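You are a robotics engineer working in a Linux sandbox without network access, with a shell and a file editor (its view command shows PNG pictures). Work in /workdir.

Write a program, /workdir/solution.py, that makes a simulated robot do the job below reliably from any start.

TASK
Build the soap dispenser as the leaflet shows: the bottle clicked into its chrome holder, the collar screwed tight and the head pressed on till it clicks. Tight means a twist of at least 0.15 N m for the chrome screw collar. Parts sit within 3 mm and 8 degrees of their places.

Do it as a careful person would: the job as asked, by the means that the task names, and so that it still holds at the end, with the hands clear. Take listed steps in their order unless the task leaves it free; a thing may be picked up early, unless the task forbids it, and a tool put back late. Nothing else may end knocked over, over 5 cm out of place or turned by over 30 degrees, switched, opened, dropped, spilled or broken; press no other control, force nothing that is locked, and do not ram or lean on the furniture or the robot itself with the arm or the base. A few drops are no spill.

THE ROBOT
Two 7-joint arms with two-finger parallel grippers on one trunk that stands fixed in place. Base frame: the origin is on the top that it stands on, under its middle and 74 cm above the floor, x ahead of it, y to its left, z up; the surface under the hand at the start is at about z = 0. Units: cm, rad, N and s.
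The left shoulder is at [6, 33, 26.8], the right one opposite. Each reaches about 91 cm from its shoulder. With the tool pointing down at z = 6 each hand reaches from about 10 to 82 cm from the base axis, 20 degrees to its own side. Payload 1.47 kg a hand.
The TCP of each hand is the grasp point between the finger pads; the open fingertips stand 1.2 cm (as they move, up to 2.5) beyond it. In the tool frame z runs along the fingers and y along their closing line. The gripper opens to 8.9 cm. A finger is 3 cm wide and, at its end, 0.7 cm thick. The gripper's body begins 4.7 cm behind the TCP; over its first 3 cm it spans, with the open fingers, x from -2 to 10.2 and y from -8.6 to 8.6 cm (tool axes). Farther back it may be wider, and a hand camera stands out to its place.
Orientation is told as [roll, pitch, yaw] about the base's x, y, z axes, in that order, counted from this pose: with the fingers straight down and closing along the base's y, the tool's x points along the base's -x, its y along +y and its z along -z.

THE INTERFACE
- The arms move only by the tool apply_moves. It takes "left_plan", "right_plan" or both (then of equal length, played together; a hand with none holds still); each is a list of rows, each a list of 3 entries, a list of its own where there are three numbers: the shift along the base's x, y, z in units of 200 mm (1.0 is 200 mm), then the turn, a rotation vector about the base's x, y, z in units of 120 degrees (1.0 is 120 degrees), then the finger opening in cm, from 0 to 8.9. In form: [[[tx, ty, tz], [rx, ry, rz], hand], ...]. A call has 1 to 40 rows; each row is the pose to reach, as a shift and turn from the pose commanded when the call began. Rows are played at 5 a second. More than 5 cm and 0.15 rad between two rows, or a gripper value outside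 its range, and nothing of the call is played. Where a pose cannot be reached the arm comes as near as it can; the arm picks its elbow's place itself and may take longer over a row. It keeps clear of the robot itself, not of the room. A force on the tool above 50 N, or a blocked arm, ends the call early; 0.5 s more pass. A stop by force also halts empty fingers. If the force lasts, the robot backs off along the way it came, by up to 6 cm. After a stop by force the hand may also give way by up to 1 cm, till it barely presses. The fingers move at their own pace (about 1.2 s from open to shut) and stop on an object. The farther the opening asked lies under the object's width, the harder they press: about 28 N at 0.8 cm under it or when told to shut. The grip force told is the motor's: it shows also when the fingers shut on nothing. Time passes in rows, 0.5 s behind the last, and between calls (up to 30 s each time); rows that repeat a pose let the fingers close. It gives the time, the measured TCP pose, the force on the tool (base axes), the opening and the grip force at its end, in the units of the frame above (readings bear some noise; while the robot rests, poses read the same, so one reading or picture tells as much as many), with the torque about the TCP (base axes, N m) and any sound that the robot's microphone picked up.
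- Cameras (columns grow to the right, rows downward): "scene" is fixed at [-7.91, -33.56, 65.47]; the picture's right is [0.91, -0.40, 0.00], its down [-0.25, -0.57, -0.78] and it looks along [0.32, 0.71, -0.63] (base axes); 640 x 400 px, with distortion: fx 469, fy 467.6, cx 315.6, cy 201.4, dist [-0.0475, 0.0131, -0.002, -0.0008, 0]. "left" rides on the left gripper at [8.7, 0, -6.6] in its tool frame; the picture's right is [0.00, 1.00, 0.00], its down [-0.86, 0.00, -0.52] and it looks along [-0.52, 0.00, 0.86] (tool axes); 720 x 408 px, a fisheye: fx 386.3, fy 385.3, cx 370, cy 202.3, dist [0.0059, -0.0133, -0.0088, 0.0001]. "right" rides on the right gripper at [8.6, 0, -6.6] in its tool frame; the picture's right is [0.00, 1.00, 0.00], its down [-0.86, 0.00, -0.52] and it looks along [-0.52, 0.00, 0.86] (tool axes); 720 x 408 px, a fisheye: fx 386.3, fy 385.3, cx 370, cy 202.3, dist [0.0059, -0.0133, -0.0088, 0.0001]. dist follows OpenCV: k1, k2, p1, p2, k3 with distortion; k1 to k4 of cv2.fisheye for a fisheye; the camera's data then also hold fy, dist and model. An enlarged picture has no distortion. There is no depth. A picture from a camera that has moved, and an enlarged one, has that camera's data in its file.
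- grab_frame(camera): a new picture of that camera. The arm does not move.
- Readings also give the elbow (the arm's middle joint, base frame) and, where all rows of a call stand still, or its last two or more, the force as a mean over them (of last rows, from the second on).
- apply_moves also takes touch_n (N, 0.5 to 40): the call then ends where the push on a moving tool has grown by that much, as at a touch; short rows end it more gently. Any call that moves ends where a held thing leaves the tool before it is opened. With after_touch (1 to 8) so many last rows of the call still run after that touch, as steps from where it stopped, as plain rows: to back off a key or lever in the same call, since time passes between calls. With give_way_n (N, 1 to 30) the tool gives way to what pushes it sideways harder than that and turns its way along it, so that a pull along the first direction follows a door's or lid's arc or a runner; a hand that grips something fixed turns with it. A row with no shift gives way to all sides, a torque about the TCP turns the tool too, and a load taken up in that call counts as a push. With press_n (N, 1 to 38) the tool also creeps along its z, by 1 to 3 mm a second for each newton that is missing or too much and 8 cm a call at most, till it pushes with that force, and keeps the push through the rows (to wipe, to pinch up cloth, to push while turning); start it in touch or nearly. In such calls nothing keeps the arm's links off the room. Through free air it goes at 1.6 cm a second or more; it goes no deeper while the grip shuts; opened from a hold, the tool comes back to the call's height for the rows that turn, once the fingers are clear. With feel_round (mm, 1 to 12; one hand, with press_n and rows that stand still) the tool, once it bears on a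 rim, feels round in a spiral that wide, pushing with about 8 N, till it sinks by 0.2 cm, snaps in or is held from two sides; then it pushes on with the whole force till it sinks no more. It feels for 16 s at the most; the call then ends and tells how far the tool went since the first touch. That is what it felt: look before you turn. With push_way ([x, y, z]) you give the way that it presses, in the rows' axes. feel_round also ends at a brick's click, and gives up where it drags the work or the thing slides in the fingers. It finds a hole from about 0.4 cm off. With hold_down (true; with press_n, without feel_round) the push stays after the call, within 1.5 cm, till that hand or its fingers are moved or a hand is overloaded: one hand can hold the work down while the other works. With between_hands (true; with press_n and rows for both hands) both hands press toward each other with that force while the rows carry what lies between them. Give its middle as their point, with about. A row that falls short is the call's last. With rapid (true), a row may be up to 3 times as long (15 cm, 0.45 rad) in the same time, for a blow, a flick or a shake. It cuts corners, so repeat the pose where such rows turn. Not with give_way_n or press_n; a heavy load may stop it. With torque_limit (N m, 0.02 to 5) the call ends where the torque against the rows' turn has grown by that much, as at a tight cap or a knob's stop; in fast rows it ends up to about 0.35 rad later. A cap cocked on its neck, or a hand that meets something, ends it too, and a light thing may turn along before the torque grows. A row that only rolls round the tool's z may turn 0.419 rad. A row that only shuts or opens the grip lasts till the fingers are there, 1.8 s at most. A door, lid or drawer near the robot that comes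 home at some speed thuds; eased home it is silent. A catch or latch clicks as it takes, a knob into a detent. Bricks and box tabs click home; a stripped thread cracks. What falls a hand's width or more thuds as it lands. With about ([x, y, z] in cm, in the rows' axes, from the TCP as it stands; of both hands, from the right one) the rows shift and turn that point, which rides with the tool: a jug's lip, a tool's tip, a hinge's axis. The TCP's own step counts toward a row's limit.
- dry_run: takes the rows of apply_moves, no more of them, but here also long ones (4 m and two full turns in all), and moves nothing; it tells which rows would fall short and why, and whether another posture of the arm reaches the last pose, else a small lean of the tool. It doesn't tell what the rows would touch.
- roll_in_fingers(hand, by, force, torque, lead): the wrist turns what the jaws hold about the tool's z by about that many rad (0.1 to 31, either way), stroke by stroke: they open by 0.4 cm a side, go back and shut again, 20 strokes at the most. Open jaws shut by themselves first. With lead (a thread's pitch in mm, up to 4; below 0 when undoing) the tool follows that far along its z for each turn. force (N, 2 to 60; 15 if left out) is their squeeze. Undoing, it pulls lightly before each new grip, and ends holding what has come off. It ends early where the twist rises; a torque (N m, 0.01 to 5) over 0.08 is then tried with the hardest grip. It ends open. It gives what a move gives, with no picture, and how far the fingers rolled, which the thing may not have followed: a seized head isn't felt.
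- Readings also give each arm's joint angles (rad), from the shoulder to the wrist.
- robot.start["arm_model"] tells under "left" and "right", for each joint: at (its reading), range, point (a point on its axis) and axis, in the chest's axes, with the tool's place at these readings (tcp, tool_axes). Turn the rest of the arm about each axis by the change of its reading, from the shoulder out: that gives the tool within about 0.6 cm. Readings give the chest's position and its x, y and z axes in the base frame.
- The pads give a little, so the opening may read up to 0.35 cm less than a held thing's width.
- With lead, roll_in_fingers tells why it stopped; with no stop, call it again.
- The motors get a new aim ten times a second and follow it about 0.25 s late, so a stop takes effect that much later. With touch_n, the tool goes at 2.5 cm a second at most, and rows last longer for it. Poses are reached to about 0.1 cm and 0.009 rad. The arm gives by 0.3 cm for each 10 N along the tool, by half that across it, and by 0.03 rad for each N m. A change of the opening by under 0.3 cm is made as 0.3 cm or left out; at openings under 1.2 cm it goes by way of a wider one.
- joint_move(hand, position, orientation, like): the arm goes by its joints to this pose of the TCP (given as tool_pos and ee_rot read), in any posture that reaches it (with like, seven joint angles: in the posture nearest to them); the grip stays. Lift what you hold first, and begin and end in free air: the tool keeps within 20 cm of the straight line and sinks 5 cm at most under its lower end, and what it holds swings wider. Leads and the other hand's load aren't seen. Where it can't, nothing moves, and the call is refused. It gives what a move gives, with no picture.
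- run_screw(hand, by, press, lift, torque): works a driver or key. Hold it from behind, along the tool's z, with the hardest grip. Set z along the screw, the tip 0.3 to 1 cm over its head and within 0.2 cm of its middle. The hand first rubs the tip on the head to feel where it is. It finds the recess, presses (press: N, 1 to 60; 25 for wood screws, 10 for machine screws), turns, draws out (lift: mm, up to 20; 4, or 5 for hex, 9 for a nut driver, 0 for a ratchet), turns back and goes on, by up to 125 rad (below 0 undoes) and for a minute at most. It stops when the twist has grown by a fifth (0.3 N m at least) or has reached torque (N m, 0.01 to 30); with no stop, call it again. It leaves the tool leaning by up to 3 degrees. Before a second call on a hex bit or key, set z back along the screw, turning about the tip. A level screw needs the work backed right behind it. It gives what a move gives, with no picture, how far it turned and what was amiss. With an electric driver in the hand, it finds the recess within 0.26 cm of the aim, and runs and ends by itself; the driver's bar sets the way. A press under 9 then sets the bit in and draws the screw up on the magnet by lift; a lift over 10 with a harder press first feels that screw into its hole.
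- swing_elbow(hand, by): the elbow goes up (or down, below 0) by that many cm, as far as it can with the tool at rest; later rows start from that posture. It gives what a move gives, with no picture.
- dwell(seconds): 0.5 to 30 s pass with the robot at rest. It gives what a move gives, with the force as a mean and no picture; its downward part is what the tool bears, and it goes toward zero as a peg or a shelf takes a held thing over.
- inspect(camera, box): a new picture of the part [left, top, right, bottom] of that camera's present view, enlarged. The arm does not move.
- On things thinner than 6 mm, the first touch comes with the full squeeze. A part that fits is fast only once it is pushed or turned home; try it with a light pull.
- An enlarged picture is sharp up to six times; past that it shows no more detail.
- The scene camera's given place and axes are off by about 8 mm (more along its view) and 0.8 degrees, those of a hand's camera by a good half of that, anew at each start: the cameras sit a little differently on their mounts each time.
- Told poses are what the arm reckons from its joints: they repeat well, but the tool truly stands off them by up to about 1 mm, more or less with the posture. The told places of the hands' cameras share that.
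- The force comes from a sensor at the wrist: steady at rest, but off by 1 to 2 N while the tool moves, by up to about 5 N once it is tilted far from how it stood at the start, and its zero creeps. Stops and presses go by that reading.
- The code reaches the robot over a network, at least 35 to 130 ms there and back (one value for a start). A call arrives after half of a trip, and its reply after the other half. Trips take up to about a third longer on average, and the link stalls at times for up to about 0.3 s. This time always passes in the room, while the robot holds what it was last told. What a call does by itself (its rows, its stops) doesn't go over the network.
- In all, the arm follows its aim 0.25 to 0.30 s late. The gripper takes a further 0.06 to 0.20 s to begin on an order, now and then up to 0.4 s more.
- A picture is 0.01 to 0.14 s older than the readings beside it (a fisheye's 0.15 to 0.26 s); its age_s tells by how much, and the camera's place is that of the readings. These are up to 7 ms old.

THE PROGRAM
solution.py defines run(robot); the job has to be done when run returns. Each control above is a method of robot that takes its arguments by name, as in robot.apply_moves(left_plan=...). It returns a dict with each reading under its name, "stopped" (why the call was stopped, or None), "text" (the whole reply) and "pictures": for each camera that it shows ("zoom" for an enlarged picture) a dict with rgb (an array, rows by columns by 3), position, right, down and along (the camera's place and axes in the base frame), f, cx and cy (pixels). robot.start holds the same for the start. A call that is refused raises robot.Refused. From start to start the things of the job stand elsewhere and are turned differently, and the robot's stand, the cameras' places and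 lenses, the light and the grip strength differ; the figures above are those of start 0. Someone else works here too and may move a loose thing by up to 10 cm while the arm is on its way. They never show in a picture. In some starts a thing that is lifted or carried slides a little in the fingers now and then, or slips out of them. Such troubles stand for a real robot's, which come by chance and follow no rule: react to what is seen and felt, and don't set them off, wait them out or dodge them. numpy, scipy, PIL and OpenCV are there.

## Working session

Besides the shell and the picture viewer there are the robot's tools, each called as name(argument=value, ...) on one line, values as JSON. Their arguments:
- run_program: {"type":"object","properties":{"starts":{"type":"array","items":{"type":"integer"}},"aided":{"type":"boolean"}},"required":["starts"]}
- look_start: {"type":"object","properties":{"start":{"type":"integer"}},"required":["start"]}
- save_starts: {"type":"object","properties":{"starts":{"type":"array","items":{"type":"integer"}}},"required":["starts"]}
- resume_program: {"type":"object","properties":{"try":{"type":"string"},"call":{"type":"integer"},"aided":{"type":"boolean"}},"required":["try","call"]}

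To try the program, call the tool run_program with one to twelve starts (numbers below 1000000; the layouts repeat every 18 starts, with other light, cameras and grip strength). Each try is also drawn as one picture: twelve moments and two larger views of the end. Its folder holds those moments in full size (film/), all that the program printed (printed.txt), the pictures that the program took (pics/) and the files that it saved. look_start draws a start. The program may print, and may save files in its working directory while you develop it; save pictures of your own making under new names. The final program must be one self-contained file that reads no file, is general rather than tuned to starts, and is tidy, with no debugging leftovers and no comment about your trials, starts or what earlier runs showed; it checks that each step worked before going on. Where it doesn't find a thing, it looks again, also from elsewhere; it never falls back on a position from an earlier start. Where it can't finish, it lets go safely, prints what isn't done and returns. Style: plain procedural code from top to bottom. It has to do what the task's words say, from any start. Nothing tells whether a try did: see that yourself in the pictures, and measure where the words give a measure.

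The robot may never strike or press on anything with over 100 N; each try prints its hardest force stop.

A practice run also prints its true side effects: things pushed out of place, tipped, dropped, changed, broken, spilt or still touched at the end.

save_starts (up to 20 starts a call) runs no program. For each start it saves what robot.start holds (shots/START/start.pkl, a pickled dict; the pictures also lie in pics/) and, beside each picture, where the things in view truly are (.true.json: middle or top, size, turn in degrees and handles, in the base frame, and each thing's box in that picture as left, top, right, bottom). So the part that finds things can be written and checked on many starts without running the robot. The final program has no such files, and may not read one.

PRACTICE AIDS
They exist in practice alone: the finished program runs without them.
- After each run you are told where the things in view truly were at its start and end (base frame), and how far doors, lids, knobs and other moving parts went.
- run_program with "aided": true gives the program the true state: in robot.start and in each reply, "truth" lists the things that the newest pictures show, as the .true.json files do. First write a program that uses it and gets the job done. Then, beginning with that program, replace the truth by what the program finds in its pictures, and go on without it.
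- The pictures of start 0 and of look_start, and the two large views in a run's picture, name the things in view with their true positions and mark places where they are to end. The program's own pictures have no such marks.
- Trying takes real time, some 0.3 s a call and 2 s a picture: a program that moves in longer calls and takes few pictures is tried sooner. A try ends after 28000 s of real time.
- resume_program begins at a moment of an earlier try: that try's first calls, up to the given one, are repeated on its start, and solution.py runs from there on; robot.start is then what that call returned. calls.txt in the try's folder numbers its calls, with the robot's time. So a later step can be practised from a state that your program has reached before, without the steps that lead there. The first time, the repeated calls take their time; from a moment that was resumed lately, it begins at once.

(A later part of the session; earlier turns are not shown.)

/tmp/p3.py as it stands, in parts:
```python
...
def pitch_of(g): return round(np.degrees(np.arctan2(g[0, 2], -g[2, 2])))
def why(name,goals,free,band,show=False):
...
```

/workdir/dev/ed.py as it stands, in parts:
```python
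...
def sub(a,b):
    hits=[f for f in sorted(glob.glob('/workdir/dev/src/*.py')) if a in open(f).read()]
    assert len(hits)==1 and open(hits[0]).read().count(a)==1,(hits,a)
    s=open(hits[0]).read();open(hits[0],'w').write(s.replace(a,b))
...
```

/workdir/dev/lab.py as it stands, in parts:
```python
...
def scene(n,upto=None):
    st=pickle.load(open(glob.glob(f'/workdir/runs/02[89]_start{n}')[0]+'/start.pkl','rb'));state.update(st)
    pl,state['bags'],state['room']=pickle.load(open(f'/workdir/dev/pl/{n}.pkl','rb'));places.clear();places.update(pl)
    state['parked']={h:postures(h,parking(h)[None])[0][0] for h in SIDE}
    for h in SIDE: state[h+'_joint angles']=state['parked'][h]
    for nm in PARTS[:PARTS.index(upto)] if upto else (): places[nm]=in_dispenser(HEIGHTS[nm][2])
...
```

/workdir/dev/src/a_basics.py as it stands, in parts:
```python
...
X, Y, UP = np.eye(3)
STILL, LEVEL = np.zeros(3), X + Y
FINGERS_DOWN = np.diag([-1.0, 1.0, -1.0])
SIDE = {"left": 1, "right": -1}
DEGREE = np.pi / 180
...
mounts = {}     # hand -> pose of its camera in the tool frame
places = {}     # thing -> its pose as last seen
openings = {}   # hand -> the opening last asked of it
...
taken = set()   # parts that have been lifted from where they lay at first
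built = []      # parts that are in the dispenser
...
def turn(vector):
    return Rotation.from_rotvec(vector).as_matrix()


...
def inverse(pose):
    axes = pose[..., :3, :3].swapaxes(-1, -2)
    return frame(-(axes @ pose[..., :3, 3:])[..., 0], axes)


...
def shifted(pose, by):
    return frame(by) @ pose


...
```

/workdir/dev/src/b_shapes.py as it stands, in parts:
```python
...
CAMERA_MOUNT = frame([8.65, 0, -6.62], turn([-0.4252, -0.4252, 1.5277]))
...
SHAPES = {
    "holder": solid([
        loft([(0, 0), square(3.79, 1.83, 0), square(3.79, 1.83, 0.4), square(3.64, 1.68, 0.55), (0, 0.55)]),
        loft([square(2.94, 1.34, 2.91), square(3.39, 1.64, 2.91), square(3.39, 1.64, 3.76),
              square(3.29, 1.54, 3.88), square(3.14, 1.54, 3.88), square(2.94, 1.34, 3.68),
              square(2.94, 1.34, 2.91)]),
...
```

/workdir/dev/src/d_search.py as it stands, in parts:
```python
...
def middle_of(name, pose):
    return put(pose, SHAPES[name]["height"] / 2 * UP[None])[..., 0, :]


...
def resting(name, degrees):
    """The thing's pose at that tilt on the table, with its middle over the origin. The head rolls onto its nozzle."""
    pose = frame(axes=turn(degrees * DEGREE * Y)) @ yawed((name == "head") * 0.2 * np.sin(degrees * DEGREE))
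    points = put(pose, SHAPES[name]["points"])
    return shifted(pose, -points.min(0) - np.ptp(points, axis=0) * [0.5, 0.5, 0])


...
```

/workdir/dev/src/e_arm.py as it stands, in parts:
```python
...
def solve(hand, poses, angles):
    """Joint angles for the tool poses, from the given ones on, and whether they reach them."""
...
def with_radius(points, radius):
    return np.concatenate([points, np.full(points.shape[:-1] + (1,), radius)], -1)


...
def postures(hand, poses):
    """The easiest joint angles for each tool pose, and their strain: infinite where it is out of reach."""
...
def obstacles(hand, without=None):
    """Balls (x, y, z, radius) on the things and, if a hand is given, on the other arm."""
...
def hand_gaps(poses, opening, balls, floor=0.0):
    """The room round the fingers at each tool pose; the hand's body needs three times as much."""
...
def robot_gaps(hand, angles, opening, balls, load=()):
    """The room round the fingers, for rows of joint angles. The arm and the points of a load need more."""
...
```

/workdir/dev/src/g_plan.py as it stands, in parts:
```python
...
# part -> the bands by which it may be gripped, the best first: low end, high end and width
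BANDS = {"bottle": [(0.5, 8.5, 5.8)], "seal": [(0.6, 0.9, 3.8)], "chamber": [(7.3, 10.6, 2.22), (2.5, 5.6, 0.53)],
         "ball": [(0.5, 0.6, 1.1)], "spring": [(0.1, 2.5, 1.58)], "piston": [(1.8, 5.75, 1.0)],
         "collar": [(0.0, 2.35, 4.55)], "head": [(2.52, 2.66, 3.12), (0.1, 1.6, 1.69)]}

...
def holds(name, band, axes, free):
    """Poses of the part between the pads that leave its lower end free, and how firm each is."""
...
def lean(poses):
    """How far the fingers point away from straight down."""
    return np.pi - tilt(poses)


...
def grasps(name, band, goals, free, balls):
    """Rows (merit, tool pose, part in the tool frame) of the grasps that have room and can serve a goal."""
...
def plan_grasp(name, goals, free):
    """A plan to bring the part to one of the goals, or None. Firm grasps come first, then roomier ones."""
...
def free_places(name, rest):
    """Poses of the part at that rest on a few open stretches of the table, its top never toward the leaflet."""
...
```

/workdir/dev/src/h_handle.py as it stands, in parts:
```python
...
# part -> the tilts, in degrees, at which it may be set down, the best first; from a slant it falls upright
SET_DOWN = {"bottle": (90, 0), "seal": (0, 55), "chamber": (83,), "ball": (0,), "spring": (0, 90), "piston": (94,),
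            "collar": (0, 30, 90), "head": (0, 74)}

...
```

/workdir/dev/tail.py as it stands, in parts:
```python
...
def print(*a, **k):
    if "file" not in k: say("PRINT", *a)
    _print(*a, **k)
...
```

```bash
cd /workdir && cat dev/src/d_search.py dev/src/f_scene.py; cat dev/tail.py dev/drop.py; cat /tmp/p3.py; cat dev/lab.py; cat tools/lg.sh; cat dev/ed.py
```

```text
# ---------------------------------------------------------------- finding things

PARTS = ("bottle", "seal", "chamber", "ball", "spring", "piston", "collar", "head")
ROUND = ("seal", "chamber", "ball", "spring", "piston", "collar")
ON_BOARD = {"ball": frame([-7.0, -2.4, 1.9]), "piston": frame([-4.2, 2.2, 0.8])}

# thing -> the tilts, in degrees, at which it may come to rest; the plainest things first
RESTS = {"holder": (0,), "leaflet": (0,), "board": (0,), "seal": (0, 180), "collar": (0, 90, 150),
         "chamber": (83, 66, 180), "head": (0, 180, 74, -74), "bottle": (90, 0), "piston": (94,),
         "spring": (0, 90), "ball": (0,)}

# thing -> the likeness that it has when in plain view
USUAL_SCORE = {"holder": 0.42, "leaflet": 0.48, "board": 0.46, "seal": 0.6, "collar": 0.44, "chamber": 0.5,
               "head": 0.44, "bottle": 0.26, "piston": 0.45, "spring": 0.38, "ball": 0.3}


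def middle_of(name, pose):
    return put(pose, SHAPES[name]["height"] / 2 * UP[None])[..., 0, :]


def skin_of(name):
    """Points all over a thing, where it was last seen."""
    return put(places[name], SHAPES[name]["skin"])


def resting(name, degrees):
    """The thing's pose at that tilt on the table, with its middle over the origin. The head rolls onto its nozzle."""
    pose = frame(axes=turn(degrees * DEGREE * Y)) @ yawed((name == "head") * 0.2 * np.sin(degrees * DEGREE))
    points = put(pose, SHAPES[name]["points"])
    return shifted(pose, -points.min(0) - np.ptp(points, axis=0) * [0.5, 0.5, 0])


def floor_under(spots):
    """The height of the table, the board or the holder's tray at these spots."""
    height = np.zeros(len(spots))
    for name, half, top in (("board", (9.5, 4.5), 0.8), ("holder", (3.7, 3.7), 0.55)):
        if name in places:
            height[(abs(put(inverse(places[name]), spots)[:, :2]) < half).all(1)] = top
    return height


def floor_under_ends(name, pose):
    return floor_under(put(pose, np.outer([0, SHAPES[name]["height"]], UP)))


def lies_free(name, pose):
    """Whether the thing has one level floor under it, and is too far from all others to lean on them."""
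    if name not in PARTS or name in ON_BOARD and name not in taken:
        return True
    own = put(pose, SHAPES[name]["skin"])
    others = np.vstack([skin_of(other) for other in places if other != name])
    others = others[(others[:, 2] > own[:, 2].min() + 0.3) & (others[:, 2] < own[:, 2].max())]
    gap = cKDTree(own[:, :2]).query(others[:, :2], distance_upper_bound=1)[0].min(initial=1)
    return gap > 0.3 and np.ptp(floor_under_ends(name, pose)) == 0


def neck_shown(pose, pictures):
    """The share of the bottle's neck that is thick with edges: its thread tells it from the bottom."""
    neck, busy, seen = SHAPES["bottle"]["skin"], 0.0, 0.1
    neck = put(pose, neck[neck[:, 2] > 9.2] * [0.7, 0.7, 1])
    for picture in pictures:
        points = put(to_camera(picture), neck)
        row, column, shown = in_view(picture, points)
        near = picture["gap"][row, column] * points[:, 2] < 0.3 * picture["f"]
        busy, seen = busy + np.mean(shown * near * picture["weight"][row, column]), seen + shown.mean()
    return busy / seen


def polished(name, pose, pictures, shift, angle):
    """The score and exact pose for a rough one. Height and tilt change only where there is something to lean on."""
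    def rate(tries, slack):
        return likeness(name, tries, pictures, slack)

    results = []
    for leaning in (0, 1):
        spread = [shift, shift, 0.5 * leaning, 0.1 * leaning, 0.1 * leaning, angle]
        pose = fit(name, climb(rate, pose, spread, 1.2 * shift, SHAPES[name]["height"] / 2), pictures, spread)
        sunk = floor_under_ends(name, pose).min() - put(pose, SHAPES[name]["skin"])[:, 2].min()
        free = lies_free(name, pose)
        doubt = 0.3 * max(0, sunk - 0.1) + leaning * (0.15 if free else 0.03)
        if name == "bottle":
            doubt += 0.3 * (0.6 - neck_shown(pose, pictures))
        results.append((rate(pose[None], 0.08)[0] - doubt, pose))
        if free:
            break
    return max(results, key=lambda result: result[0])


def guesses(name, degrees, pictures, low, high):
    """Scores and poses of the thing at one tilt, from a search over its turns and an area of the table."""
    rest = resting(name, degrees)
    size = length(put(rest, SHAPES[name]["points"])[:, :2]).max()
    step = 0.25 + 0.07 * size
    spots = np.mgrid[low[0]:high[0]:step, low[1]:high[1]:step, 0:1].reshape(3, -1).T
    spots[:, 2] = floor_under(spots)
    busy = np.full(len(spots), 100 * (name == "leaflet"))
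    for picture in pictures:
        points = put(to_camera(picture), spots + 1.5 * UP)
        row, column, shown = in_view(picture, points)
        busy += shown * np.where(picture["gap"][row, column] * points[:, 2] < min(size, 4) * picture["f"], 1, -2)
    spots = spots[(busy > 0) & (cdist(spots, [[0, 0, 0], [6, 33, 0], [6, -33, 0]]).min(1) > 6)]
    turns = np.arange(0, np.pi if name == "holder" else 2 * np.pi, 1.7 * step / size)
    if name in ROUND and degrees % 180 == 0:
        turns = turns[:1]
    if name == "leaflet":
        turns = turns[np.sin(turns) < -0.8]
    turned = yawed(turns) @ rest
    rough = np.array([likeness(name, shifted(one, spots), pictures, step, 24) for one in turned])
    which, where = np.unravel_index(np.argsort(-rough, axis=None)[:3000], rough.shape)
    poses = shifted(turned[which], spots[where])
    scores = likeness(name, poses, pictures, step)
    found = []
    while len(found) < 8 and scores.max(initial=0) > 0.1:
        best = scores.argmax()
        found.append(polished(name, poses[best], pictures, step, step / size))
        if name == "bottle" and degrees:
            found.append(polished(name, found[-1][1] @ frame(8.6 * UP, FINGERS_DOWN), pictures, step, step / size))
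        alike = np.cos(turns[which] - turns[which[best]]) > 0.5
        scores[alike & (length(spots[where] - spots[where[best]]) < 0.8 + size / 4)] = 0
    return found


def cover_thing(pictures, name):
    """Marks what a known thing hides, and its edges as explained."""
    for picture in pictures:
        pose, shape = to_camera(picture) @ places[name], SHAPES[name]
        points = put(pose, shape["points"][visible_edges(shape, inverse(pose)[:3, 3])])
        for spot in pixels(picture, points[in_view(picture, points)[2]]):
            cv2.circle(picture["weight"], np.int32(spot).tolist(), 4 if name in PARTS else 5, 0.25, -1)
        nearness, rim = (0.3, 15) if name == "leaflet" else (1, 1)
        cover(picture, nearness * put(pose, shape["faces"]), rim)


def cover_others(pictures, name):
    for other in places:
        if other not in (name, held.get("name")):
            cover_thing(pictures, other)


def find_bags(pictures):
    """Balls that enclose the large, strongly coloured things other than the board."""
    spots = np.mgrid[-9:70:2, -85:85:2, 0:1].reshape(3, -1).T * 1.0
    votes = np.zeros(len(spots))
    for picture in pictures:
        shade = np.log(cv2.blur(np.float32(picture["rgb"]), (5, 5)) + 10)
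        coloured = np.uint8(np.ptp(shade - np.median(shade[picture["gap"] > 20], axis=0), axis=2) > 0.55)
        for operation, width in ((cv2.MORPH_OPEN, 15), (cv2.MORPH_CLOSE, 61), (cv2.MORPH_OPEN, 61)):
            coloured = cv2.morphologyEx(coloured, operation, np.ones((width, width), np.uint8))
        row, column, shown = in_view(picture, put(to_camera(picture), spots + 7 * UP))
        shown &= np.isinf(picture["depth"][row, column])
        votes += shown * (coloured[row, column] - 0.45)
    if "board" in places:
        votes *= length(spots - places["board"][:3, 3]) > 15
    return np.array([(x, y, z, 2.8) for x, y, _ in spots[votes > 0] for z in (2, 6.5, 11)]).reshape(-1, 4)


# ---------------------------------------------------------------- the survey

def calibrate(hand):
    """Finds the hand's camera mount, and gives the pictures of the fingers that it rests on."""
    pictures = []
    for opening, box in ((1.8, (250, 168, 490, 408)), (4.5, (250, 168, 490, 408)), (8.9, (166, 0, 574, 408))):
        grip(hand, opening)
        pictures.append(look(hand, box=box))
    if fit_mount(hand, pictures) < 0.2:
        mounts[hand] = CAMERA_MOUNT
        raise RuntimeError(f"the {hand} camera does not show the fingers")
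    return pictures


def perches(name):
    """Rows (pose, spread) where a part may rest off the table: in its socket, or tipped over the holder's rim."""
    if name in ON_BOARD and "board" in places:
        spreads = [0.2, 0.2, 0, 0, 0, 0], [0.1 * SHAPES[name]["height"]] * 2 + [0.1, 0.2, 0.2, 0]
        return [(places["board"] @ ON_BOARD[name], spread) for spread in spreads]
    if name == "bottle" and name in taken:
        tipped = places["holder"] @ yawed(np.arange(4) * np.pi / 2) @ frame([-2.6, 0, 5.4], turn(1.3 * Y))
        return [(pose, [0.7, 0.7, 0.4, 0.2, 0.2, 0.1]) for pose in tipped]
    return []


def best_guess(name, pictures, low, high, enough=0.85):
    """The score and pose of the best sighting in an area. One that is refuted, or in another thing, counts less."""
    best, perched = (0.0, None), [seek(name, pose, pictures, spread) for pose, spread in perches(name)]
    others = [(skin_of(other), 0.8) for other in PARTS if other in places and other != name]
    if name == "bottle":
        others.append((skin_of("holder"), 2.3))
    for degrees in RESTS[name]:
        for score, pose in guesses(name, degrees, pictures, low, high) + perched:
            middle = middle_of(name, pose)
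            doubts = sum(length(middle - spot) < 1.5 for other, spot in refuted if other == name)
            doubts += any(length(points - middle).min() < least for points, least in others)
            best = max(best, (score * 0.6 ** doubts, pose), key=lambda guess: guess[0])
        if best[0] > enough * USUAL_SCORE[name]:
            break
    return best


def true_up(pictures, finger_pictures, things):
    """Corrects both camera mounts so that all pictures agree on the things."""
    fingers = [(picture, finger_shape(picture["opening"])) for picture in finger_pictures]
    rough = {**mounts, **things}

    def moved(change):
        return {name: nudged(rough[name], step) for name, step in zip(rough, change.reshape(-1, 6))}

    def sightings(change):
        poses = moved(change)
        return ([(p, shape, inverse(poses[p["hand"]])) for p, shape in fingers]
                + [(p, SHAPES[name], inverse(p["tool"] @ poses[p["hand"]]) @ poses[name])
                   for p in pictures for name in things])

    spread = [0.1, 0.1, 0.1, 0.01, 0.01, 0.01] * 2 + [1, 1, 0, 0, 0, 0.03] * len(things)
    poses = moved(adjust(sightings, spread, np.geomspace(0.8, 0.02, 24)))
    mounts.update({hand: poses[hand] for hand in SIDE})


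def work_area(ahead=27):
    """Opposite corners of the part of the table round the holder."""
    x, y = places["holder"][:2, 3]
    return (1, y - 46), (x + ahead, y + 46)


def read_survey(pictures, finger_pictures):
    """Enters into 'places' all that the pictures show of the things not yet built in; gives those plainly seen."""
    plain = set()
    for name in set(places) - {"stand", "holder", "leaflet", *built}:
        del places[name]
    if finger_pictures:
        things = {name: best_guess(name, pictures, (8, -60), (55, 60)) for name in ("holder", "seal", "collar")}
        true_up(pictures, finger_pictures, {name: pose for name, (score, pose) in things.items() if score > 0.25})
    for name in places:
        cover_thing(pictures, name)
    for name in RESTS:
        if name in places:
            continue
        if name == "holder":
            score, pose = best_guess(name, pictures, (8, -45), (50, 45))
        elif name in ON_BOARD and name not in taken and "board" in places:
            score, pose = 1, places["board"] @ ON_BOARD[name]
        else:
            score, pose = best_guess(name, pictures, *work_area(45 if name == "leaflet" else 30))
        if score > 0.45 * USUAL_SCORE[name]:
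            places[name] = pose
            cover_thing(pictures, name)
        elif name in ("holder", "leaflet"):
            raise RuntimeError(f"the {name} is not in sight")
        if score > 0.7 * USUAL_SCORE[name]:
            plain.add(name)
        if name == "board":
            state["bags"] = find_bags(pictures)
            for picture in pictures:
                cover_balls(picture, state["bags"])
    x, y = places["holder"][:2, 3]
    state["room"] = np.array([[-50, y - 86], [x + 42, y + 95]])    # the walls round the bolted holder
    return plain


def survey():
    """Looks over the whole table with both hands, each time from somewhat other places."""
    pictures, finger_pictures = [], []
    first = "holder" not in places
    for hand, side in SIDE.items():
        for x, y in ((27, 46), (33, 26), (27, 7)):
            spot = [x, y * side, 0] + (not first) * random.uniform(-4, 4, 3) * LEVEL
            view_from(hand, spot, 52, (0, 0.2))
            pictures.append(look(hand))
        if first:
            finger_pictures += calibrate(hand)
    for picture in pictures:
        cover_hand(picture)
    return read_survey(pictures, finger_pictures)


def comb_table(name):
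    """Seeks a part from nearer by, stretch by stretch, from the holder outward."""
    holder = places["holder"][:3, 3]
    spots = np.array([[x, holder[1] + y, 0] for y in (0, 22, -22, 44, -44) for x in (holder[0] + 12, holder[0] / 2)])
    best = 0.5 * USUAL_SCORE[name], places.pop(name, None)
    for spot in spots + random.uniform(-3, 3, spots.shape) * LEVEL:
        try:
            pictures = [look_past_hand(view(spot, 29))]
        except RuntimeError:
            continue
        cover_others(pictures, name)
        best = max(best, best_guess(name, pictures, spot[:2] - 18, spot[:2] + 18), key=lambda guess: guess[0])
        if best[0] > 0.75 * max(USUAL_SCORE[name], 0.4):
            break
    if best[1] is None:
        raise RuntimeError(f"the {name} is not in sight")
    places[name] = best[1]


def find_missing(name):
    """Seeks this part, and any that was lost in handling, unless their places are known."""
    missing = [part for part in PARTS if part not in places and part in {name, *taken}]
    plain = survey() if missing else ()
    for part in missing:
        if part not in plain:
            comb_table(part)
    if name not in places:
        comb_table(name)




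# ---- development logging
import pickle, sys, time, traceback
np.set_printoptions(precision=2, suppress=True, linewidth=250)
_log = open("log.txt", "w")
_d = dict(n=0, shots=[], truth={}, t0=time.time())
def say(*a):
    print(f"[{_d['n']}]", *a, file=_log, flush=True)
def _who():
    return [f.name for f in traceback.extract_stack() if f.filename.endswith("solution.py") and not f.name.startswith(("_", "<"))]
def _centre(name, pose):
    p = SHAPES[name]["points"]
    return put(pose, ((p.max(0) + p.min(0)) / 2)[None])[0]
def _vs(name, pose):
    t = _d["truth"].get(name)
    s = f"{name} at {_centre(name, pose)} tilt {np.degrees(tilt(pose)):.1f}"
    return s + (f" | TRUE {t['centre']} tilt {t['tilt']} yaw {t['yaw']} (call {t['n']}) err {_centre(name, pose) - t['centre']}" if t else "")
class _Robot:
    def __init__(self, robot):
        self.r, self.start, self.Refused = robot, robot.start, robot.Refused
    def __getattr__(self, control):
        def _f(**k):
            _d["n"] += 1
            try:
                r = getattr(self.r, control)(**k)
            except self.Refused as e:
                say("  REFUSED", control, str(e)[:200]); raise
            if control == "dry_run":
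                if "every row is in reach" not in r["text"]: say("  . dry", r["text"][:260].replace("\n", " "))
                return r
            for t in r.get("truth") or ():
                nm = t["name"].split()[-1]; old = _d["truth"].get(nm)
                if old and nm in PARTS + ("board",) and nm not in taken and length(np.subtract(old["centre"], t["centre"])) > 0.25:
                    say("MOVED", nm, old["centre"], "->", t["centre"], "since call", old["n"])
                _d["truth"][nm] = dict(t, n=_d["n"])
            if control != "inspect":
                h = k.get("hand") or ("left" if "left_plan" in k else "right")
                opts = {a: b for a, b in k.items() if a in ("touch_n", "press_n", "torque_limit")}
                say("  .", "/".join(_who()[-4:-1]), h[0], r[h + "_tool_pos"], "F", r[h + "_force"], "Mz", r[h + "_moment"][2], "o", r[h + "_opening"],
                    r[h + "_gripper_force"], opts or "", (r["stopped"] or "")[:75].replace("the force on the tool changed by as much", "TOUCH"), "HEARD " + r["heard"] if r.get("heard") else "")
            return r
        return _f
def _wrap(name, after):
    f = globals()[name]
    def _g(*a, **k):
        t = time.process_time()
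        r = f(*a, **k)
        s = after(r, *a)
        if s: say(name, s, f"({time.process_time() - t:.0f}s)")
        return r
    globals()[name] = _g
def _shot(p, hand, *a):
    _d["shots"].append(dict(n=_d["n"], who=_who(), png=cv2.imencode(".jpg", p["rgb"], [cv2.IMWRITE_JPEG_QUALITY, 98, cv2.IMWRITE_JPEG_SAMPLING_FACTOR, cv2.IMWRITE_JPEG_SAMPLING_FACTOR_444])[1], f=p["f"], cx=float(p["centre"][0] + .5), cy=float(p["centre"][1] + .5), hand=hand,
                            tool=p["tool"], opening=p["opening"], places=dict(places), held=dict(held), mounts=dict(mounts), built=list(built), truth=dict(_d["truth"]),
                            taken=set(taken), openings=dict(openings), load=SHAPES.get("load"), refuted=list(refuted), state={k: (list(v) if k == "sounds" else v) for k, v in state.items() if k not in ("robot", "pictures", "lenses", "text")}))
_wrap("look", _shot)
_wrap("fit_mount", lambda r, h, p: f"{h} {r:.2f}")
_wrap("survey", lambda r: "".join("\n      " + _vs(n, places[n]) for n in places if n != "stand") + f"\n      bags {len(state['bags'])}")
_wrap("plan_grasp", lambda p, n, g, f: f"{n} goalz {g[0, 2, 3]:.1f} " + (f"{p['hand']} pitch {np.degrees(np.arctan2(p['grasp'][0, 2], -p['grasp'][2, 2])):.0f} width {p['width']} merit {p['merit']:.2f} at {p['pose'][:3, 3]} way {p['way']}" if p else "NONE"))
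_wrap("find_near", lambda r, n, P: f"score {likeness(n, places[n][None], P, 0.08)[0]:.2f} " + _vs(n, places[n]))
_wrap("close_in", lambda r, n, p: f"{n} {r} last score {_d.get('last')}")
_wrap("likeness", lambda r, *a: _d.update(last=r[:2].round(2)))
_wrap("measure_load", lambda r: f"scores {_d.get('last')} in tool {middle_of(held['name'], held['pose'])} " + _vs(held["name"], tool(held["hand"]) @ held["pose"]))
_wrap("note_load", lambda r: f"in tool {middle_of(held['name'], held['pose'])} " + _vs(held["name"], tool(held["hand"]) @ held["pose"]))
_wrap("aim", lambda r, h, n: f"score {_d.get('last')} spot {r} " + _vs(n, places[n]))
_wrap("see_on_dispenser", lambda r, h, n: f"score {_d.get('last')} " + _vs(n, places[n]))
_wrap("nozzle_turn", lambda r, p, P: f"{np.degrees(r):.1f} yaw {np.degrees(np.arctan2(p[1, 0], p[0, 0]) + r):.1f}")
_wrap("comb_table", lambda r, n: _vs(n, places[n]))
_wrap("bore_shows", lambda r: f"{r} {_d.get('last')}")
_wrap("find_swung_load", lambda r, P: f"{_d.get('last')}")
_wrap("lower", lambda r, *g: f"{held['name']} {r} bottom {(tool(held['hand']) @ held['pose'])[:3, 3]}")
_wrap("press_on", lambda r, *a: f"top {r:.2f} clicks {clicks()} pops {state['sounds'].count('pop')}")
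_wrap("build_in", lambda r, n: f"===== {n} DONE t={state['t']} real={time.time() - _d['t0']:.0f} clicks {clicks()} pops {state['sounds'].count('pop')}")
_run, _print = run, print
def print(*a, **k):
    if "file" not in k: say("PRINT", *a)
    _print(*a, **k)
def run(robot):
    try:
        _run(_Robot(robot))
    except BaseException:
        say(traceback.format_exc()); raise
    finally:
        say("END cpu", round(time.process_time()), "real", round(time.time() - _d["t0"]))
        pickle.dump(_d["shots"], open("shots.pkl", "wb"))


# ---- practice only: lets parts fall while they are carried, to exercise the recovery
_drop = {}
_feel = feel_load
def feel_load():
    if "plan" not in _drop:
        rng = np.random.default_rng(int(state["lenses"]["left"]["rgb"].sum()))
        _drop["plan"] = {str(n): int(rng.integers(1, 6)) for n in rng.choice(PARTS, 3, replace=False)}
        say("DROP PLAN", _drop["plan"])
    name = held.get("name")
    if name in _drop["plan"] and "lower" not in _who():
        _drop["plan"][name] -= 1
        if _drop["plan"][name] == 0:
            del _drop["plan"][name]
            hand, shut = held["hand"], openings[held["hand"]]
            print("DROP", name, middle_of(name, tool(hand) @ held["pose"]).round())
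            grip(hand, held["width"] + 0.6)
            grip(hand, shut)
    _feel()
exec(open('/workdir/dev/lab.py').read())
in_reach=lambda *a,**k:True
from collections import Counter
def pitch_of(g): return round(np.degrees(np.arctan2(g[0, 2], -g[2, 2])))
def why(name,goals,free,band,show=False):
    balls = {hand: obstacles(hand, name) for hand in SIDE};opening=band[2]+1
    own=with_radius(put(places[name], SHAPES[name]["skin"]), 0)
    rows = grasps(name, band, goals, free,obstacles(None, name));c=Counter(rows=len(rows))
    for hand in SIDE if rows else ():
        angles, strain = postures(hand, np.array([row[1] for row in rows]))
        for (m,pose,grasp),a,s in list(zip(rows,angles,strain)):
            setting = hand, opening, pose, a, grasp, balls[hand]
            if s==np.inf: r='ik'
            elif robot_gaps(hand, a[None], opening, balls[hand])[0] < 0.06: r='gap'
            elif not any(hand_gaps(shifted(pose, sh), opening, own).min() > 0.05 for sh,e in clear_ways(*setting,[0])): r='in'
            elif not any(comes_free(name,sh,balls[hand]) for sh,e in clear_ways(*setting,[0,.7])): r='out'
            elif landing(hand, name, opening, grasp, goals, balls[hand])[0]==np.inf: r='land'
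            else: r='ok'
            c[hand+' '+r]+=1
            if show==hand and r!='ik': print(hand,r,'pitch',pitch_of(grasp),'merit',round(m,2),'strain',round(s,2),pose[:3,3],'z',pose[:3,2],a)
    return dict(c)
import glob,pickle,time,sys,os,json
for f in sorted(glob.glob('/workdir/dev/src/*.py')): exec(compile(open(f).read(),f,'exec'))
np.set_printoptions(precision=3,suppress=True,linewidth=200)
M0=frame([8.65,0,-6.62],turn([-0.4252,-0.4252,1.5277]))
def topic(s):
    h=s['hand'];st=s['state']
    p=prepared(s,h,frame(st[h+'_tool_pos'],Rotation.from_euler('xyz',st[h+'_ee_rot']).as_matrix()@FINGERS_DOWN),st[h+'_opening']);p['tag']=s['tag'];return p
def draw(pic,items,size=400,crop=True,pad=.6):
    U=[]
    for shape,T in items:
        P=edge_offsets(pic,shape,to_camera(pic)@T,.1)[0];U.append(pixels(pic,P))
    uv=np.vstack(U)
    c,r=((uv.max(0)+uv.min(0))/2,(uv.max(0)-uv.min(0)).max()*pad) if crop and len(uv) else (np.array([360,360]),360)
    k=size/2/r
    im=cv2.warpAffine(pic['rgb'][:,:,::-1],np.array([[k,0,size/2-k*c[0]],[0,k,size/2-k*c[1]]]),(size,size),flags=cv2.INTER_CUBIC)
    for p in (uv-c)*k+size/2: cv2.circle(im,tuple(np.round(p*16).astype(int)),8,(0,0,255),-1,cv2.LINE_AA,4)
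    return im
def tile(ims,cols,out='/workdir/pics/m.png'):
    ims=list(ims)+[np.zeros_like(ims[0])]*(-len(ims)%cols)
    cv2.imwrite(out,np.vstack([np.hstack(ims[i:i+cols]) for i in range(0,len(ims),cols)]))
def layout(n):
    d=glob.glob(f'/workdir/runs/02[89]_start{n}')[0];S=pickle.load(open(d+'/shots.pkl','rb'));T={}
    for s in S:
        for t in s['state']['truth']: T[t['name'].split()[-1]+('L' if 'bag' in t['name'] and t['centre'][1]>0 else '')]=t
    return S,T,pickle.load(open(d+'/start.pkl','rb'))
def fingercal(pics):
    h=pics[0]['hand'];sh=[finger_shape(p['opening']) for p in pics]
    f=lambda x:[(p,s,inverse(nudged(M0,x))) for p,s in zip(pics,sh)]
    x=adjust(f,[.5]*3+[.01]*3,[1.2,1.2,.9,.9,.6,.6,.4,.4,.3,.2,.2,.1,.1,.05,.05,.03,.03]);mounts[h]=nudged(M0,x)
    q=[]
    for p,s,T in f(x):
        o,w=edge_offsets(p,s,T,.06)[2:];q.append(np.mean(w*(abs(o)<.55)))
    return x,np.array(q)
def truecal(P,T):
    h=P[0]['hand'];F=[P[1]]+P[-2:];fit_mount(h,F);m=mounts[h];items=[]
    for nm in ('seal','collar'):
        T0=frame([*T[nm]['centre'][:2],0])
        for p in P[:3]:
            p=dict(p,depth=p['depth'].copy());cover_hand(p)
            if matches(p,SHAPES[nm],to_camera(p)@T0[None],.2)[1][0]>.95:
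                T1=climb(lambda a,b:likeness(nm,a,[p],b),T0,[.3,.3,0,0,0,0],.5)
                T1=fit(nm,T1,[p],[1,1,0,0,0,0]);c=to_camera(p);a,b=(c@T1)[:3,3],(c@T0)[:3,3];items.append(np.cross(unit(a),unit(b)))
    if not items: return 0
    w=m[:3,:3]@(np.mean(items,0)*[1,1,0])*1.25
    piv=frame([1,0,1.5]);m=piv@frame(axes=turn(w))@inverse(piv)@m
    mounts[h]=m
    return len(items)
def load(n,cal='true'):
    S,T,st=layout(n)
    for t in st['truth']:
        if 'leaflet' in t['name']: T['leaflet']=t
    P=[topic(s) for s in S if s['tag']=='survey']
    if cal=='true': mounts.update(pickle.load(open('/workdir/dev/mounts.pkl','rb'))[n])
    else:
        for h in SIDE:
            Q=[s for s in S if s['hand']==h and s['tag']!='wide'];fit_mount(h,[topic(s) for s in [Q[1]]+Q[-2:]])
    for p in P: cover_hand(p)
    return P,T,st
def err(nm,pose,T):
    if nm not in T: return pose[:2,3].round(1)
    sh=SHAPES[nm]['points'];c=put(pose,((sh.max(0)+sh.min(0))/2)[None])[0]
    return round(float(length(c-T[nm]['centre'])),2)
def scene(n,upto=None):
    st=pickle.load(open(glob.glob(f'/workdir/runs/02[89]_start{n}')[0]+'/start.pkl','rb'));state.update(st)
    pl,state['bags'],state['room']=pickle.load(open(f'/workdir/dev/pl/{n}.pkl','rb'));places.clear();places.update(pl)
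    state['parked']={h:postures(h,parking(h)[None])[0][0] for h in SIDE}
    for h in SIDE: state[h+'_joint angles']=state['parked'][h]
    for nm in PARTS[:PARTS.index(upto)] if upto else (): places[nm]=in_dispenser(HEIGHTS[nm][2])
def topmap(n=None,size=480,extra=()):
    im=np.full((size,size,3),255,np.uint8);c=places['holder'][:2,3];k=size/76
    uv=lambda P:np.c_[size/2-(P[:,1]-c[1])*k,size/2-(P[:,0]-c[0])*k].astype(int)
    col=dict(holder=(0,0,0),bottle=(200,200,0),seal=(255,0,0),chamber=(0,0,255),ball=(0,0,0),spring=(255,0,255),piston=(0,160,0),collar=(120,120,120),head=(0,140,255),board=(100,170,220),leaflet=(200,200,200),stand=(90,60,60))
    for nm in sorted(places,key=lambda a:a in PARTS):
        for p in uv(put(places[nm],SHAPES[nm]['skin'])): cv2.circle(im,tuple(p.tolist()),0,col[nm],-1)
    for p in uv(state['bags']): cv2.circle(im,tuple(p.tolist()),3,(0,80,160),-1)
    for P in extra:
        for p in uv(P): cv2.circle(im,tuple(p.tolist()),1,(0,200,0),-1)
    cv2.putText(im,str(n),(5,20),0,.7,(0,0,0),2);cv2.rectangle(im,(0,0),(size-1,size-1),(0,0,0));return im
_runs={}
def shots(run):
    if run not in _runs:
        if len(_runs)>3: _runs.clear()
        _runs[run]=pickle.load(open(f'/workdir/runs/{run}/shots.pkl','rb'))
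    return _runs[run]
def restore(s):
    for g,k in ((places,'places'),(held,'held'),(mounts,'mounts'),(state,'state'),(taken,'taken'),(openings,'openings')): g.clear();g.update(s[k])
    built[:]=s['built']
def pic_of(s):
    return prepared(dict(rgb=cv2.imdecode(s['png'],1),f=s['f'],cx=s['cx'],cy=s['cy']),s['hand'],s['tool'],s['opening'])
def shot(run,n):
    s=[s for s in shots(run) if s['n']<=n][-1];restore(s);return s,pic_of(s)
def close2(run,n,name):
    S=[s for s in shots(run) if s['n']<=n][-2:];restore(S[-1]);P=[]
    for s in S:
        p=cover_hand(pic_of(s))
        if held: cover(p, put(inverse(mounts[s['hand']]) @ held["pose"], SHAPES[held["name"]]["faces"]), 15)
        P.append(p)
    for other in set(places)-{name,held.get('name')}: cover_thing(P,other)
    return S[-1],P
def true_lying(name,t,deg,P):
    p=shifted(yawed(np.arange(360)*DEGREE)@resting(name,deg),np.array(t['centre'])*LEVEL);return p[likeness(name,p,P,.2).argmax()]
# lg.sh run [from to] : summary lines, or all lines in a call range
f=$(ls -d /workdir/runs/*$1 | tail -1)/log.txt
if [ -z "$3" ]; then grep -v '\]   \.' $f | grep -v '^      ' | awk -F'[][]' -v a=${2:-0} '$2>=a' | sed -E 's/ at \[[^]]*\] tilt/ tilt/; s/ \(call [0-9]+\)//; s/ \([0-9]s\)//; s/  +/ /g' | cut -c1-190
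else awk -F'[][]' -v a=$2 -v b=$3 '$2>=a && $2<=b' $f | sed -E 's/\/play//; s/  +/ /g; s/stopped in row ([0-9]+) \([a-z]+ hand\)/@\1/' | cut -c1-${4:-170}; fi
import glob
def sub(a,b):
    hits=[f for f in sorted(glob.glob('/workdir/dev/src/*.py')) if a in open(f).read()]
    assert len(hits)==1 and open(hits[0]).read().count(a)==1,(hits,a)
    s=open(hits[0]).read();open(hits[0],'w').write(s.replace(a,b))
def redef(code):
    import re
    name=re.match(r'\s*def (\w+)',code).group(1);rep(name,code)
def rep(name,code):
    import re
    for f in sorted(glob.glob('/workdir/dev/src/*.py')):
        s=open(f).read();m=re.search(r'^def '+name+r'\(.*?\n(?=\n\n\S|\n*\Z)',s,re.S|re.M)
        if m:
            code=code.strip('\n')
            open(f,'w').write(s[:m.start()]+(code+'\n'+s[m.end():] if code else s[m.end()+2:]));return
    raise KeyError(name)
```

```bash
cd /workdir && diff -rq dev/src dev/src_bak7; python - <<'E'
exec(open('/workdir/dev/ed.py').read())
sub('''BANDS = {"bottle": [(0.5, 8.5, 5.8)], "seal": [(0.6, 0.9, 3.8)], "chamber": [(7.3, 10.6, 2.22), (2.5, 5.6, 0.53)],
         "ball": [(0.5, 0.6, 1.1)], "spring": [(0.1, 2.5, 1.58)], "piston": [(1.8, 5.75, 1.0)],
         "collar": [(0.0, 2.35, 4.55)], "head": [(2.52, 2.66, 3.12), (0.1, 1.6, 1.69)]}''',
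'''BANDS = {"bottle": [(0.5, 8.5, 5.8)], "seal": [(0.6, 0.9, 3.8), (0.0, 0.15, 2.96)],
         "chamber": [(7.3, 10.6, 2.22), (2.5, 5.6, 0.53)], "ball": [(0.5, 0.6, 1.1)], "spring": [(0.1, 2.5, 1.58)],
         "piston": [(1.8, 5.75, 1.0)], "collar": [(0.0, 2.35, 4.55)], "head": [(2.52, 2.66, 3.12), (0.1, 1.6, 1.69)]}''')
sub('''SET_DOWN = {"bottle": (90, 0), "seal": (0, 55), "chamber": (83,), "ball": (0,), "spring": (0, 90), "piston": (94,),
            "collar": (0, 30, 90), "head": (0, 74)}''',
'''SET_DOWN = {"bottle": (90, 0), "seal": (0, 55, 78), "chamber": (83,), "ball": (0,), "spring": (0, 90),
            "piston": (94,), "collar": (0, 30, 90), "head": (0, 74)}''')
E
cat > /tmp/s1.py <<'E'
exec(open('/tmp/p3.py').read())
for n in map(int,sys.argv[1:]):
    scene(n,'seal');built[:]=['bottle']
    for h in SIDE: mounts[h]=CAMERA_MOUNT;openings[h]=8.9
    taken.add('seal')
    places['seal']=shifted(resting('seal',180),places['seal'][:3,3]*LEVEL)
    for deg in SET_DOWN['seal']:
        t=time.time()
        goals=free_places('seal',resting('seal',deg))
        p=plan_grasp('seal',goals,-9 if deg else .2)
        print(n,deg,None if not p else (p['hand'],p['width'],pitch_of(p['grasp']),round(p['merit'],2),p['pose'][:3,3],middle_of('seal',p['grasp']), 'lowest', (hand_gaps(p['pose'][None],p['width'],np.zeros((0,4))))),round(time.time()-t),flush=True)
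E
(python /tmp/s1.py 0 3 5 > /tmp/o1.txt 2>&1 & python /tmp/s1.py 7 10 14 > /tmp/o2.txt 2>&1; wait; cat /tmp/o1.txt /tmp/o2.txt)
```

```text
0 0 None 0
0 55 None 4
0 78 None 4
3 0 None 0
3 55 None 9
3 78 None 11
5 0 None 0
5 55 None 7
5 78 None 7
7 0 None 0
7 55 None 7
7 78 None 8
10 0 None 0
10 55 None 10
10 78 None 11
14 0 None 0
14 55 None 5
14 78 None 5
```

```bash
cd /workdir && cat > /tmp/s2.py <<'E'
exec(open('/tmp/p3.py').read())
n=int(sys.argv[1])
scene(n,'seal');built[:]=['bottle']
for h in SIDE: mounts[h]=CAMERA_MOUNT;openings[h]=8.9
taken.add('seal')
places['seal']=shifted(resting('seal',180),places['seal'][:3,3]*LEVEL)
band=BANDS['seal'][1]
for pitch in (-160,-150,-140,-130,-120,-110,110,120,130,140,150,160):
    axes = turn(-pitch*DEGREE * Y) @ FINGERS_DOWN
    P,f=holds('seal',band,axes,-9)
    own=with_radius(SHAPES['seal']["skin"], 0)
    print(pitch,len(P),f[:3], 2*hand_gaps(inverse(P), band[2] + 1, own, -99)[:3] if len(P) else '')
goals=free_places('seal',resting('seal',78))
print(why('seal',goals,-9,band))
E
python /tmp/s2.py 0
```

```text
-160 1 [0.738] [0.648]
-150 1 [0.706] [0.631]
-140 0 [] 
-130 1 [0.674] [0.594]
-120 1 [0.69] [0.618]
-110 3 [0.87  0.852 0.641] [0.588 0.587 0.633]
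110 2 [0.838 0.641] [0.588 0.633]
120 2 [0.839 0.656] [0.544 0.618]
130 1 [0.694] [0.594]
140 1 [0.748] [0.606]
150 1 [0.741] [0.631]
160 1 [0.738] [0.648]
{'rows': 17, 'left ik': 3, 'left land': 13, 'left gap': 1, 'right ik': 14, 'right land': 2, 'right gap': 1}
```

```bash
cd /workdir && cat > /tmp/s2.py <<'E'
exec(open('/tmp/p3.py').read())
n=int(sys.argv[1])
scene(n,'seal');built[:]=['bottle']
for h in SIDE: mounts[h]=CAMERA_MOUNT;openings[h]=8.9
taken.add('seal')
places['seal']=shifted(resting('seal',180),places['seal'][:3,3]*LEVEL)
print(places['seal'][:3,3], places['holder'][:3,3])
band=BANDS['seal'][1]
goals=free_places('seal',resting('seal',78))
print(np.unique(middle_of('seal',goals).round(),axis=0))
rows=grasps('seal',band,goals,-9,obstacles(None,'seal'))
for m,pose,grasp in rows:
    poses=goals@inverse(grasp)
    ok=lean(poses)<1.6
    out=[]
    for hand in SIDE:
        a,s=postures(hand,pose[None])
        above,strain=postures(hand,shifted(poses[ok],4*UP))
        below,reached=solve(hand,poses[ok],above)
        g=robot_gaps(hand,below,3.96,obstacles(hand,'seal'))
        out.append((hand,round(s[0],2),int((np.isfinite(strain)&reached).sum()),np.where(np.isfinite(strain)&reached,g,-9).max().round(2)))
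    print(round(m,2),pitch_of(grasp),pose[:3,2].round(1),ok.sum(),np.degrees(lean(poses[ok])).max().round(),hand_gaps(poses[ok],3.96,np.zeros((0,4))).max().round(2),out)
E
python /tmp/s2.py 0; python /tmp/s2.py 10
```

```text
[27.852 31.087  0.9  ] [19.897 21.009 -0.   ]
[[22. 53.  2.]
 [32. 35.  2.]]
0.54 -120 [ 0.4 -0.7 -0.5] 14 42.0 -0.22 [('left', np.float64(inf), 13, np.float64(-0.22)), ('right', np.float64(inf), 3, np.float64(-0.22))]
0.54 -120 [ 0.2 -0.8 -0.5] 14 42.0 -0.22 [('left', np.float64(0.6), 13, np.float64(-0.22)), ('right', np.float64(inf), 3, np.float64(-0.22))]
0.54 -120 [ 0.  -0.9 -0.5] 14 42.0 -0.22 [('left', np.float64(0.47), 13, np.float64(-0.22)), ('right', np.float64(inf), 3, np.float64(-0.22))]
0.54 -120 [-0.4 -0.7 -0.5] 14 42.0 -0.22 [('left', np.float64(0.44), 13, np.float64(-0.22)), ('right', np.float64(inf), 3, np.float64(-0.22))]
0.53 -120 [-0.2 -0.8 -0.5] 14 42.0 -0.22 [('left', np.float64(0.44), 13, np.float64(-0.22)), ('right', np.float64(inf), 3, np.float64(-0.22))]
0.51 -130 [ 0.5 -0.5 -0.6] 14 52.0 -0.85 [('left', np.float64(inf), 13, np.float64(-0.85)), ('right', np.float64(inf), 3, np.float64(-0.85))]
0.51 -130 [ 0.4 -0.7 -0.6] 14 52.0 -0.85 [('left', np.float64(0.7), 13, np.float64(-0.85)), ('right', np.float64(inf), 3, np.float64(-0.85))]
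0.51 -130 [ 0.2 -0.7 -0.6] 14 52.0 -0.85 [('left', np.float64(0.55), 13, np.float64(-0.85)), ('right', np.float64(inf), 3, np.float64(-0.85))]
0.51 -130 [ 0.  -0.8 -0.6] 14 52.0 -0.85 [('left', np.float64(0.41), 13, np.float64(-0.85)), ('right', np.float64(inf), 3, np.float64(-0.85))]
0.51 -130 [-0.2 -0.7 -0.6] 14 52.0 -0.85 [('left', np.float64(0.36), 13, np.float64(-0.85)), ('right', np.float64(inf), 3, np.float64(-0.85))]
0.51 -130 [-0.4 -0.7 -0.6] 14 52.0 -0.85 [('left', np.float64(0.37), 13, np.float64(-0.85)), ('right', np.float64(inf), 3, np.float64(-0.85))]
0.51 -130 [-0.5 -0.5 -0.6] 14 52.0 -0.85 [('left', np.float64(0.41), 13, np.float64(-0.85)), ('right', np.float64(inf), 3, np.float64(-0.85))]
0.51 -130 [-0.5  0.5 -0.6] 14 52.0 -0.85 [('left', np.float64(0.44), 13, np.float64(-0.85)), ('right', np.float64(0.23), 3, np.float64(-0.85))]
0.51 -130 [-0.4  0.7 -0.6] 14 52.0 -0.85 [('left', np.float64(0.4), 13, np.float64(-0.85)), ('right', np.float64(0.25), 3, np.float64(-0.85))]
0.44 -130 [-0.7 -0.4 -0.6] 14 52.0 -0.85 [('left', np.float64(0.45), 13, np.float64(-0.85)), ('right', np.float64(inf), 3, np.float64(-0.85))]
0.24 -120 [ 0.6 -0.6 -0.5] 14 42.0 -0.22 [('left', np.float64(inf), 13, np.float64(-0.22)), ('right', np.float64(inf), 3, np.float64(-0.22))]
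0.17 -120 [-0.4  0.7 -0.5] 14 42.0 -0.22 [('left', np.float64(0.46), 13, np.float64(-0.22)), ('right', np.float64(0.29), 3, np.float64(-0.22))]
[27.502 -8.05   0.9  ] [ 30.04  -19.021  -0.   ]
[[ 20. -57.   2.]
 [ 36.   1.   2.]]
0.54 -120 [ 0.4 -0.7 -0.5] 14 42.0 -0.22 [('left', np.float64(3.09), 7, np.float64(-0.22)), ('right', np.float64(0.4), 13, np.float64(-0.22))]
0.54 -120 [ 0.2 -0.8 -0.5] 14 42.0 -0.22 [('left', np.float64(2.73), 7, np.float64(-0.22)), ('right', np.float64(0.41), 13, np.float64(-0.22))]
0.54 -120 [ 0.  -0.9 -0.5] 14 42.0 -0.22 [('left', np.float64(0.66), 7, np.float64(-0.22)), ('right', np.float64(0.46), 13, np.float64(-0.22))]
0.54 -120 [-0.2 -0.8 -0.5] 14 42.0 -0.22 [('left', np.float64(0.46), 7, np.float64(-0.22)), ('right', np.float64(0.52), 13, np.float64(-0.22))]
0.54 -120 [-0.4 -0.7 -0.5] 14 42.0 -0.22 [('left', np.float64(0.31), 7, np.float64(-0.22)), ('right', np.float64(inf), 13, np.float64(-0.22))]
0.54 -120 [-0.6 -0.6 -0.5] 14 42.0 -0.22 [('left', np.float64(0.2), 7, np.float64(-0.22)), ('right', np.float64(inf), 13, np.float64(-0.22))]
0.54 -120 [-0.7 -0.4 -0.5] 14 42.0 -0.22 [('left', np.float64(0.18), 7, np.float64(-0.22)), ('right', np.float64(0.53), 13, np.float64(-0.22))]
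0.54 -120 [-0.8 -0.2 -0.5] 14 42.0 -0.22 [('left', np.float64(0.18), 7, np.float64(-0.22)), ('right', np.float64(0.44), 13, np.float64(-0.22))]
0.54 -120 [ 0.8  0.2 -0.5] 14 42.0 -0.22 [('left', np.float64(0.29), 7, np.float64(-0.22)), ('right', np.float64(2.41), 13, np.float64(-0.22))]
0.51 -130 [ 0.7 -0.2 -0.6] 14 52.0 -0.85 [('left', np.float64(0.32), 7, np.float64(-0.85)), ('right', np.float64(0.36), 13, np.float64(-0.85))]
0.51 -130 [ 0.5 -0.5 -0.6] 14 52.0 -0.85 [('left', np.float64(0.69), 7, np.float64(-0.85)), ('right', np.float64(0.31), 13, np.float64(-0.85))]
0.51 -130 [ 0.4 -0.7 -0.6] 14 52.0 -0.85 [('left', np.float64(2.23), 7, np.float64(-0.85)), ('right', np.float64(0.32), 13, np.float64(-0.85))]
0.51 -130 [ 0.2 -0.7 -0.6] 14 52.0 -0.85 [('left', np.float64(0.83), 7, np.float64(-0.85)), ('right', np.float64(0.36), 13, np.float64(-0.85))]
0.51 -130 [ 0.  -0.8 -0.6] 14 52.0 -0.85 [('left', np.float64(0.49), 7, np.float64(-0.85)), ('right', np.float64(0.42), 13, np.float64(-0.85))]
0.51 -130 [-0.2 -0.7 -0.6] 14 52.0 -0.85 [('left', np.float64(0.28), 7, np.float64(-0.85)), ('right', np.float64(0.5), 13, np.float64(-0.85))]
0.51 -130 [-0.4 -0.7 -0.6] 14 52.0 -0.85 [('left', np.float64(0.21), 7, np.float64(-0.85)), ('right', np.float64(inf), 13, np.float64(-0.85))]
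0.51 -130 [-0.5 -0.5 -0.6] 14 52.0 -0.85 [('left', np.float64(0.18), 7, np.float64(-0.85)), ('right', np.float64(inf), 13, np.float64(-0.85))]
0.51 -130 [-0.7 -0.4 -0.6] 14 52.0 -0.85 [('left', np.float64(0.16), 7, np.float64(-0.85)), ('right', np.float64(0.51), 13, np.float64(-0.85))]
0.51 -130 [-0.7 -0.2 -0.6] 14 52.0 -0.85 [('left', np.float64(0.16), 7, np.float64(-0.85)), ('right', np.float64(0.41), 13, np.float64(-0.85))]
0.51 -130 [ 0.7  0.2 -0.6] 14 52.0 -0.85 [('left', np.float64(0.25), 7, np.float64(-0.85)), ('right', np.float64(0.71), 13, np.float64(-0.85))]
0.5 -130 [ 0.7 -0.4 -0.6] 14 52.0 -0.85 [('left', np.float64(0.45), 7, np.float64(-0.85)), ('right', np.float64(0.32), 13, np.float64(-0.85))]
0.5 -130 [ 0.8  0.  -0.6] 14 52.0 -0.85 [('left', np.float64(0.28), 7, np.float64(-0.85)), ('right', np.float64(0.5), 13, np.float64(-0.85))]
0.5 -130 [-0.8 -0.  -0.6] 14 52.0 -0.85 [('left', np.float64(0.17), 7, np.float64(-0.85)), ('right', np.float64(0.33), 13, np.float64(-0.85))]
0.47 -120 [-0.9 -0.  -0.5] 14 42.0 -0.22 [('left', np.float64(0.2), 7, np.float64(-0.22)), ('right', np.float64(0.37), 13, np.float64(-0.22))]
0.39 -120 [ 0.6 -0.6 -0.5] 14 42.0 -0.22 [('left', np.float64(0.84), 7, np.float64(-0.22)), ('right', np.float64(0.41), 13, np.float64(-0.22))]
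0.19 -120 [ 0.7  0.4 -0.5] 14 42.0 -0.22 [('left', np.float64(0.27), 7, np.float64(-0.22)), ('right', np.float64(inf), 13, np.float64(-0.22))]
0.19 -130 [ 0.7  0.4 -0.6] 14 52.0 -0.85 [('left', np.float64(0.24), 7, np.float64(-0.85)), ('right', np.float64(0.97), 13, np.float64(-0.85))]
```

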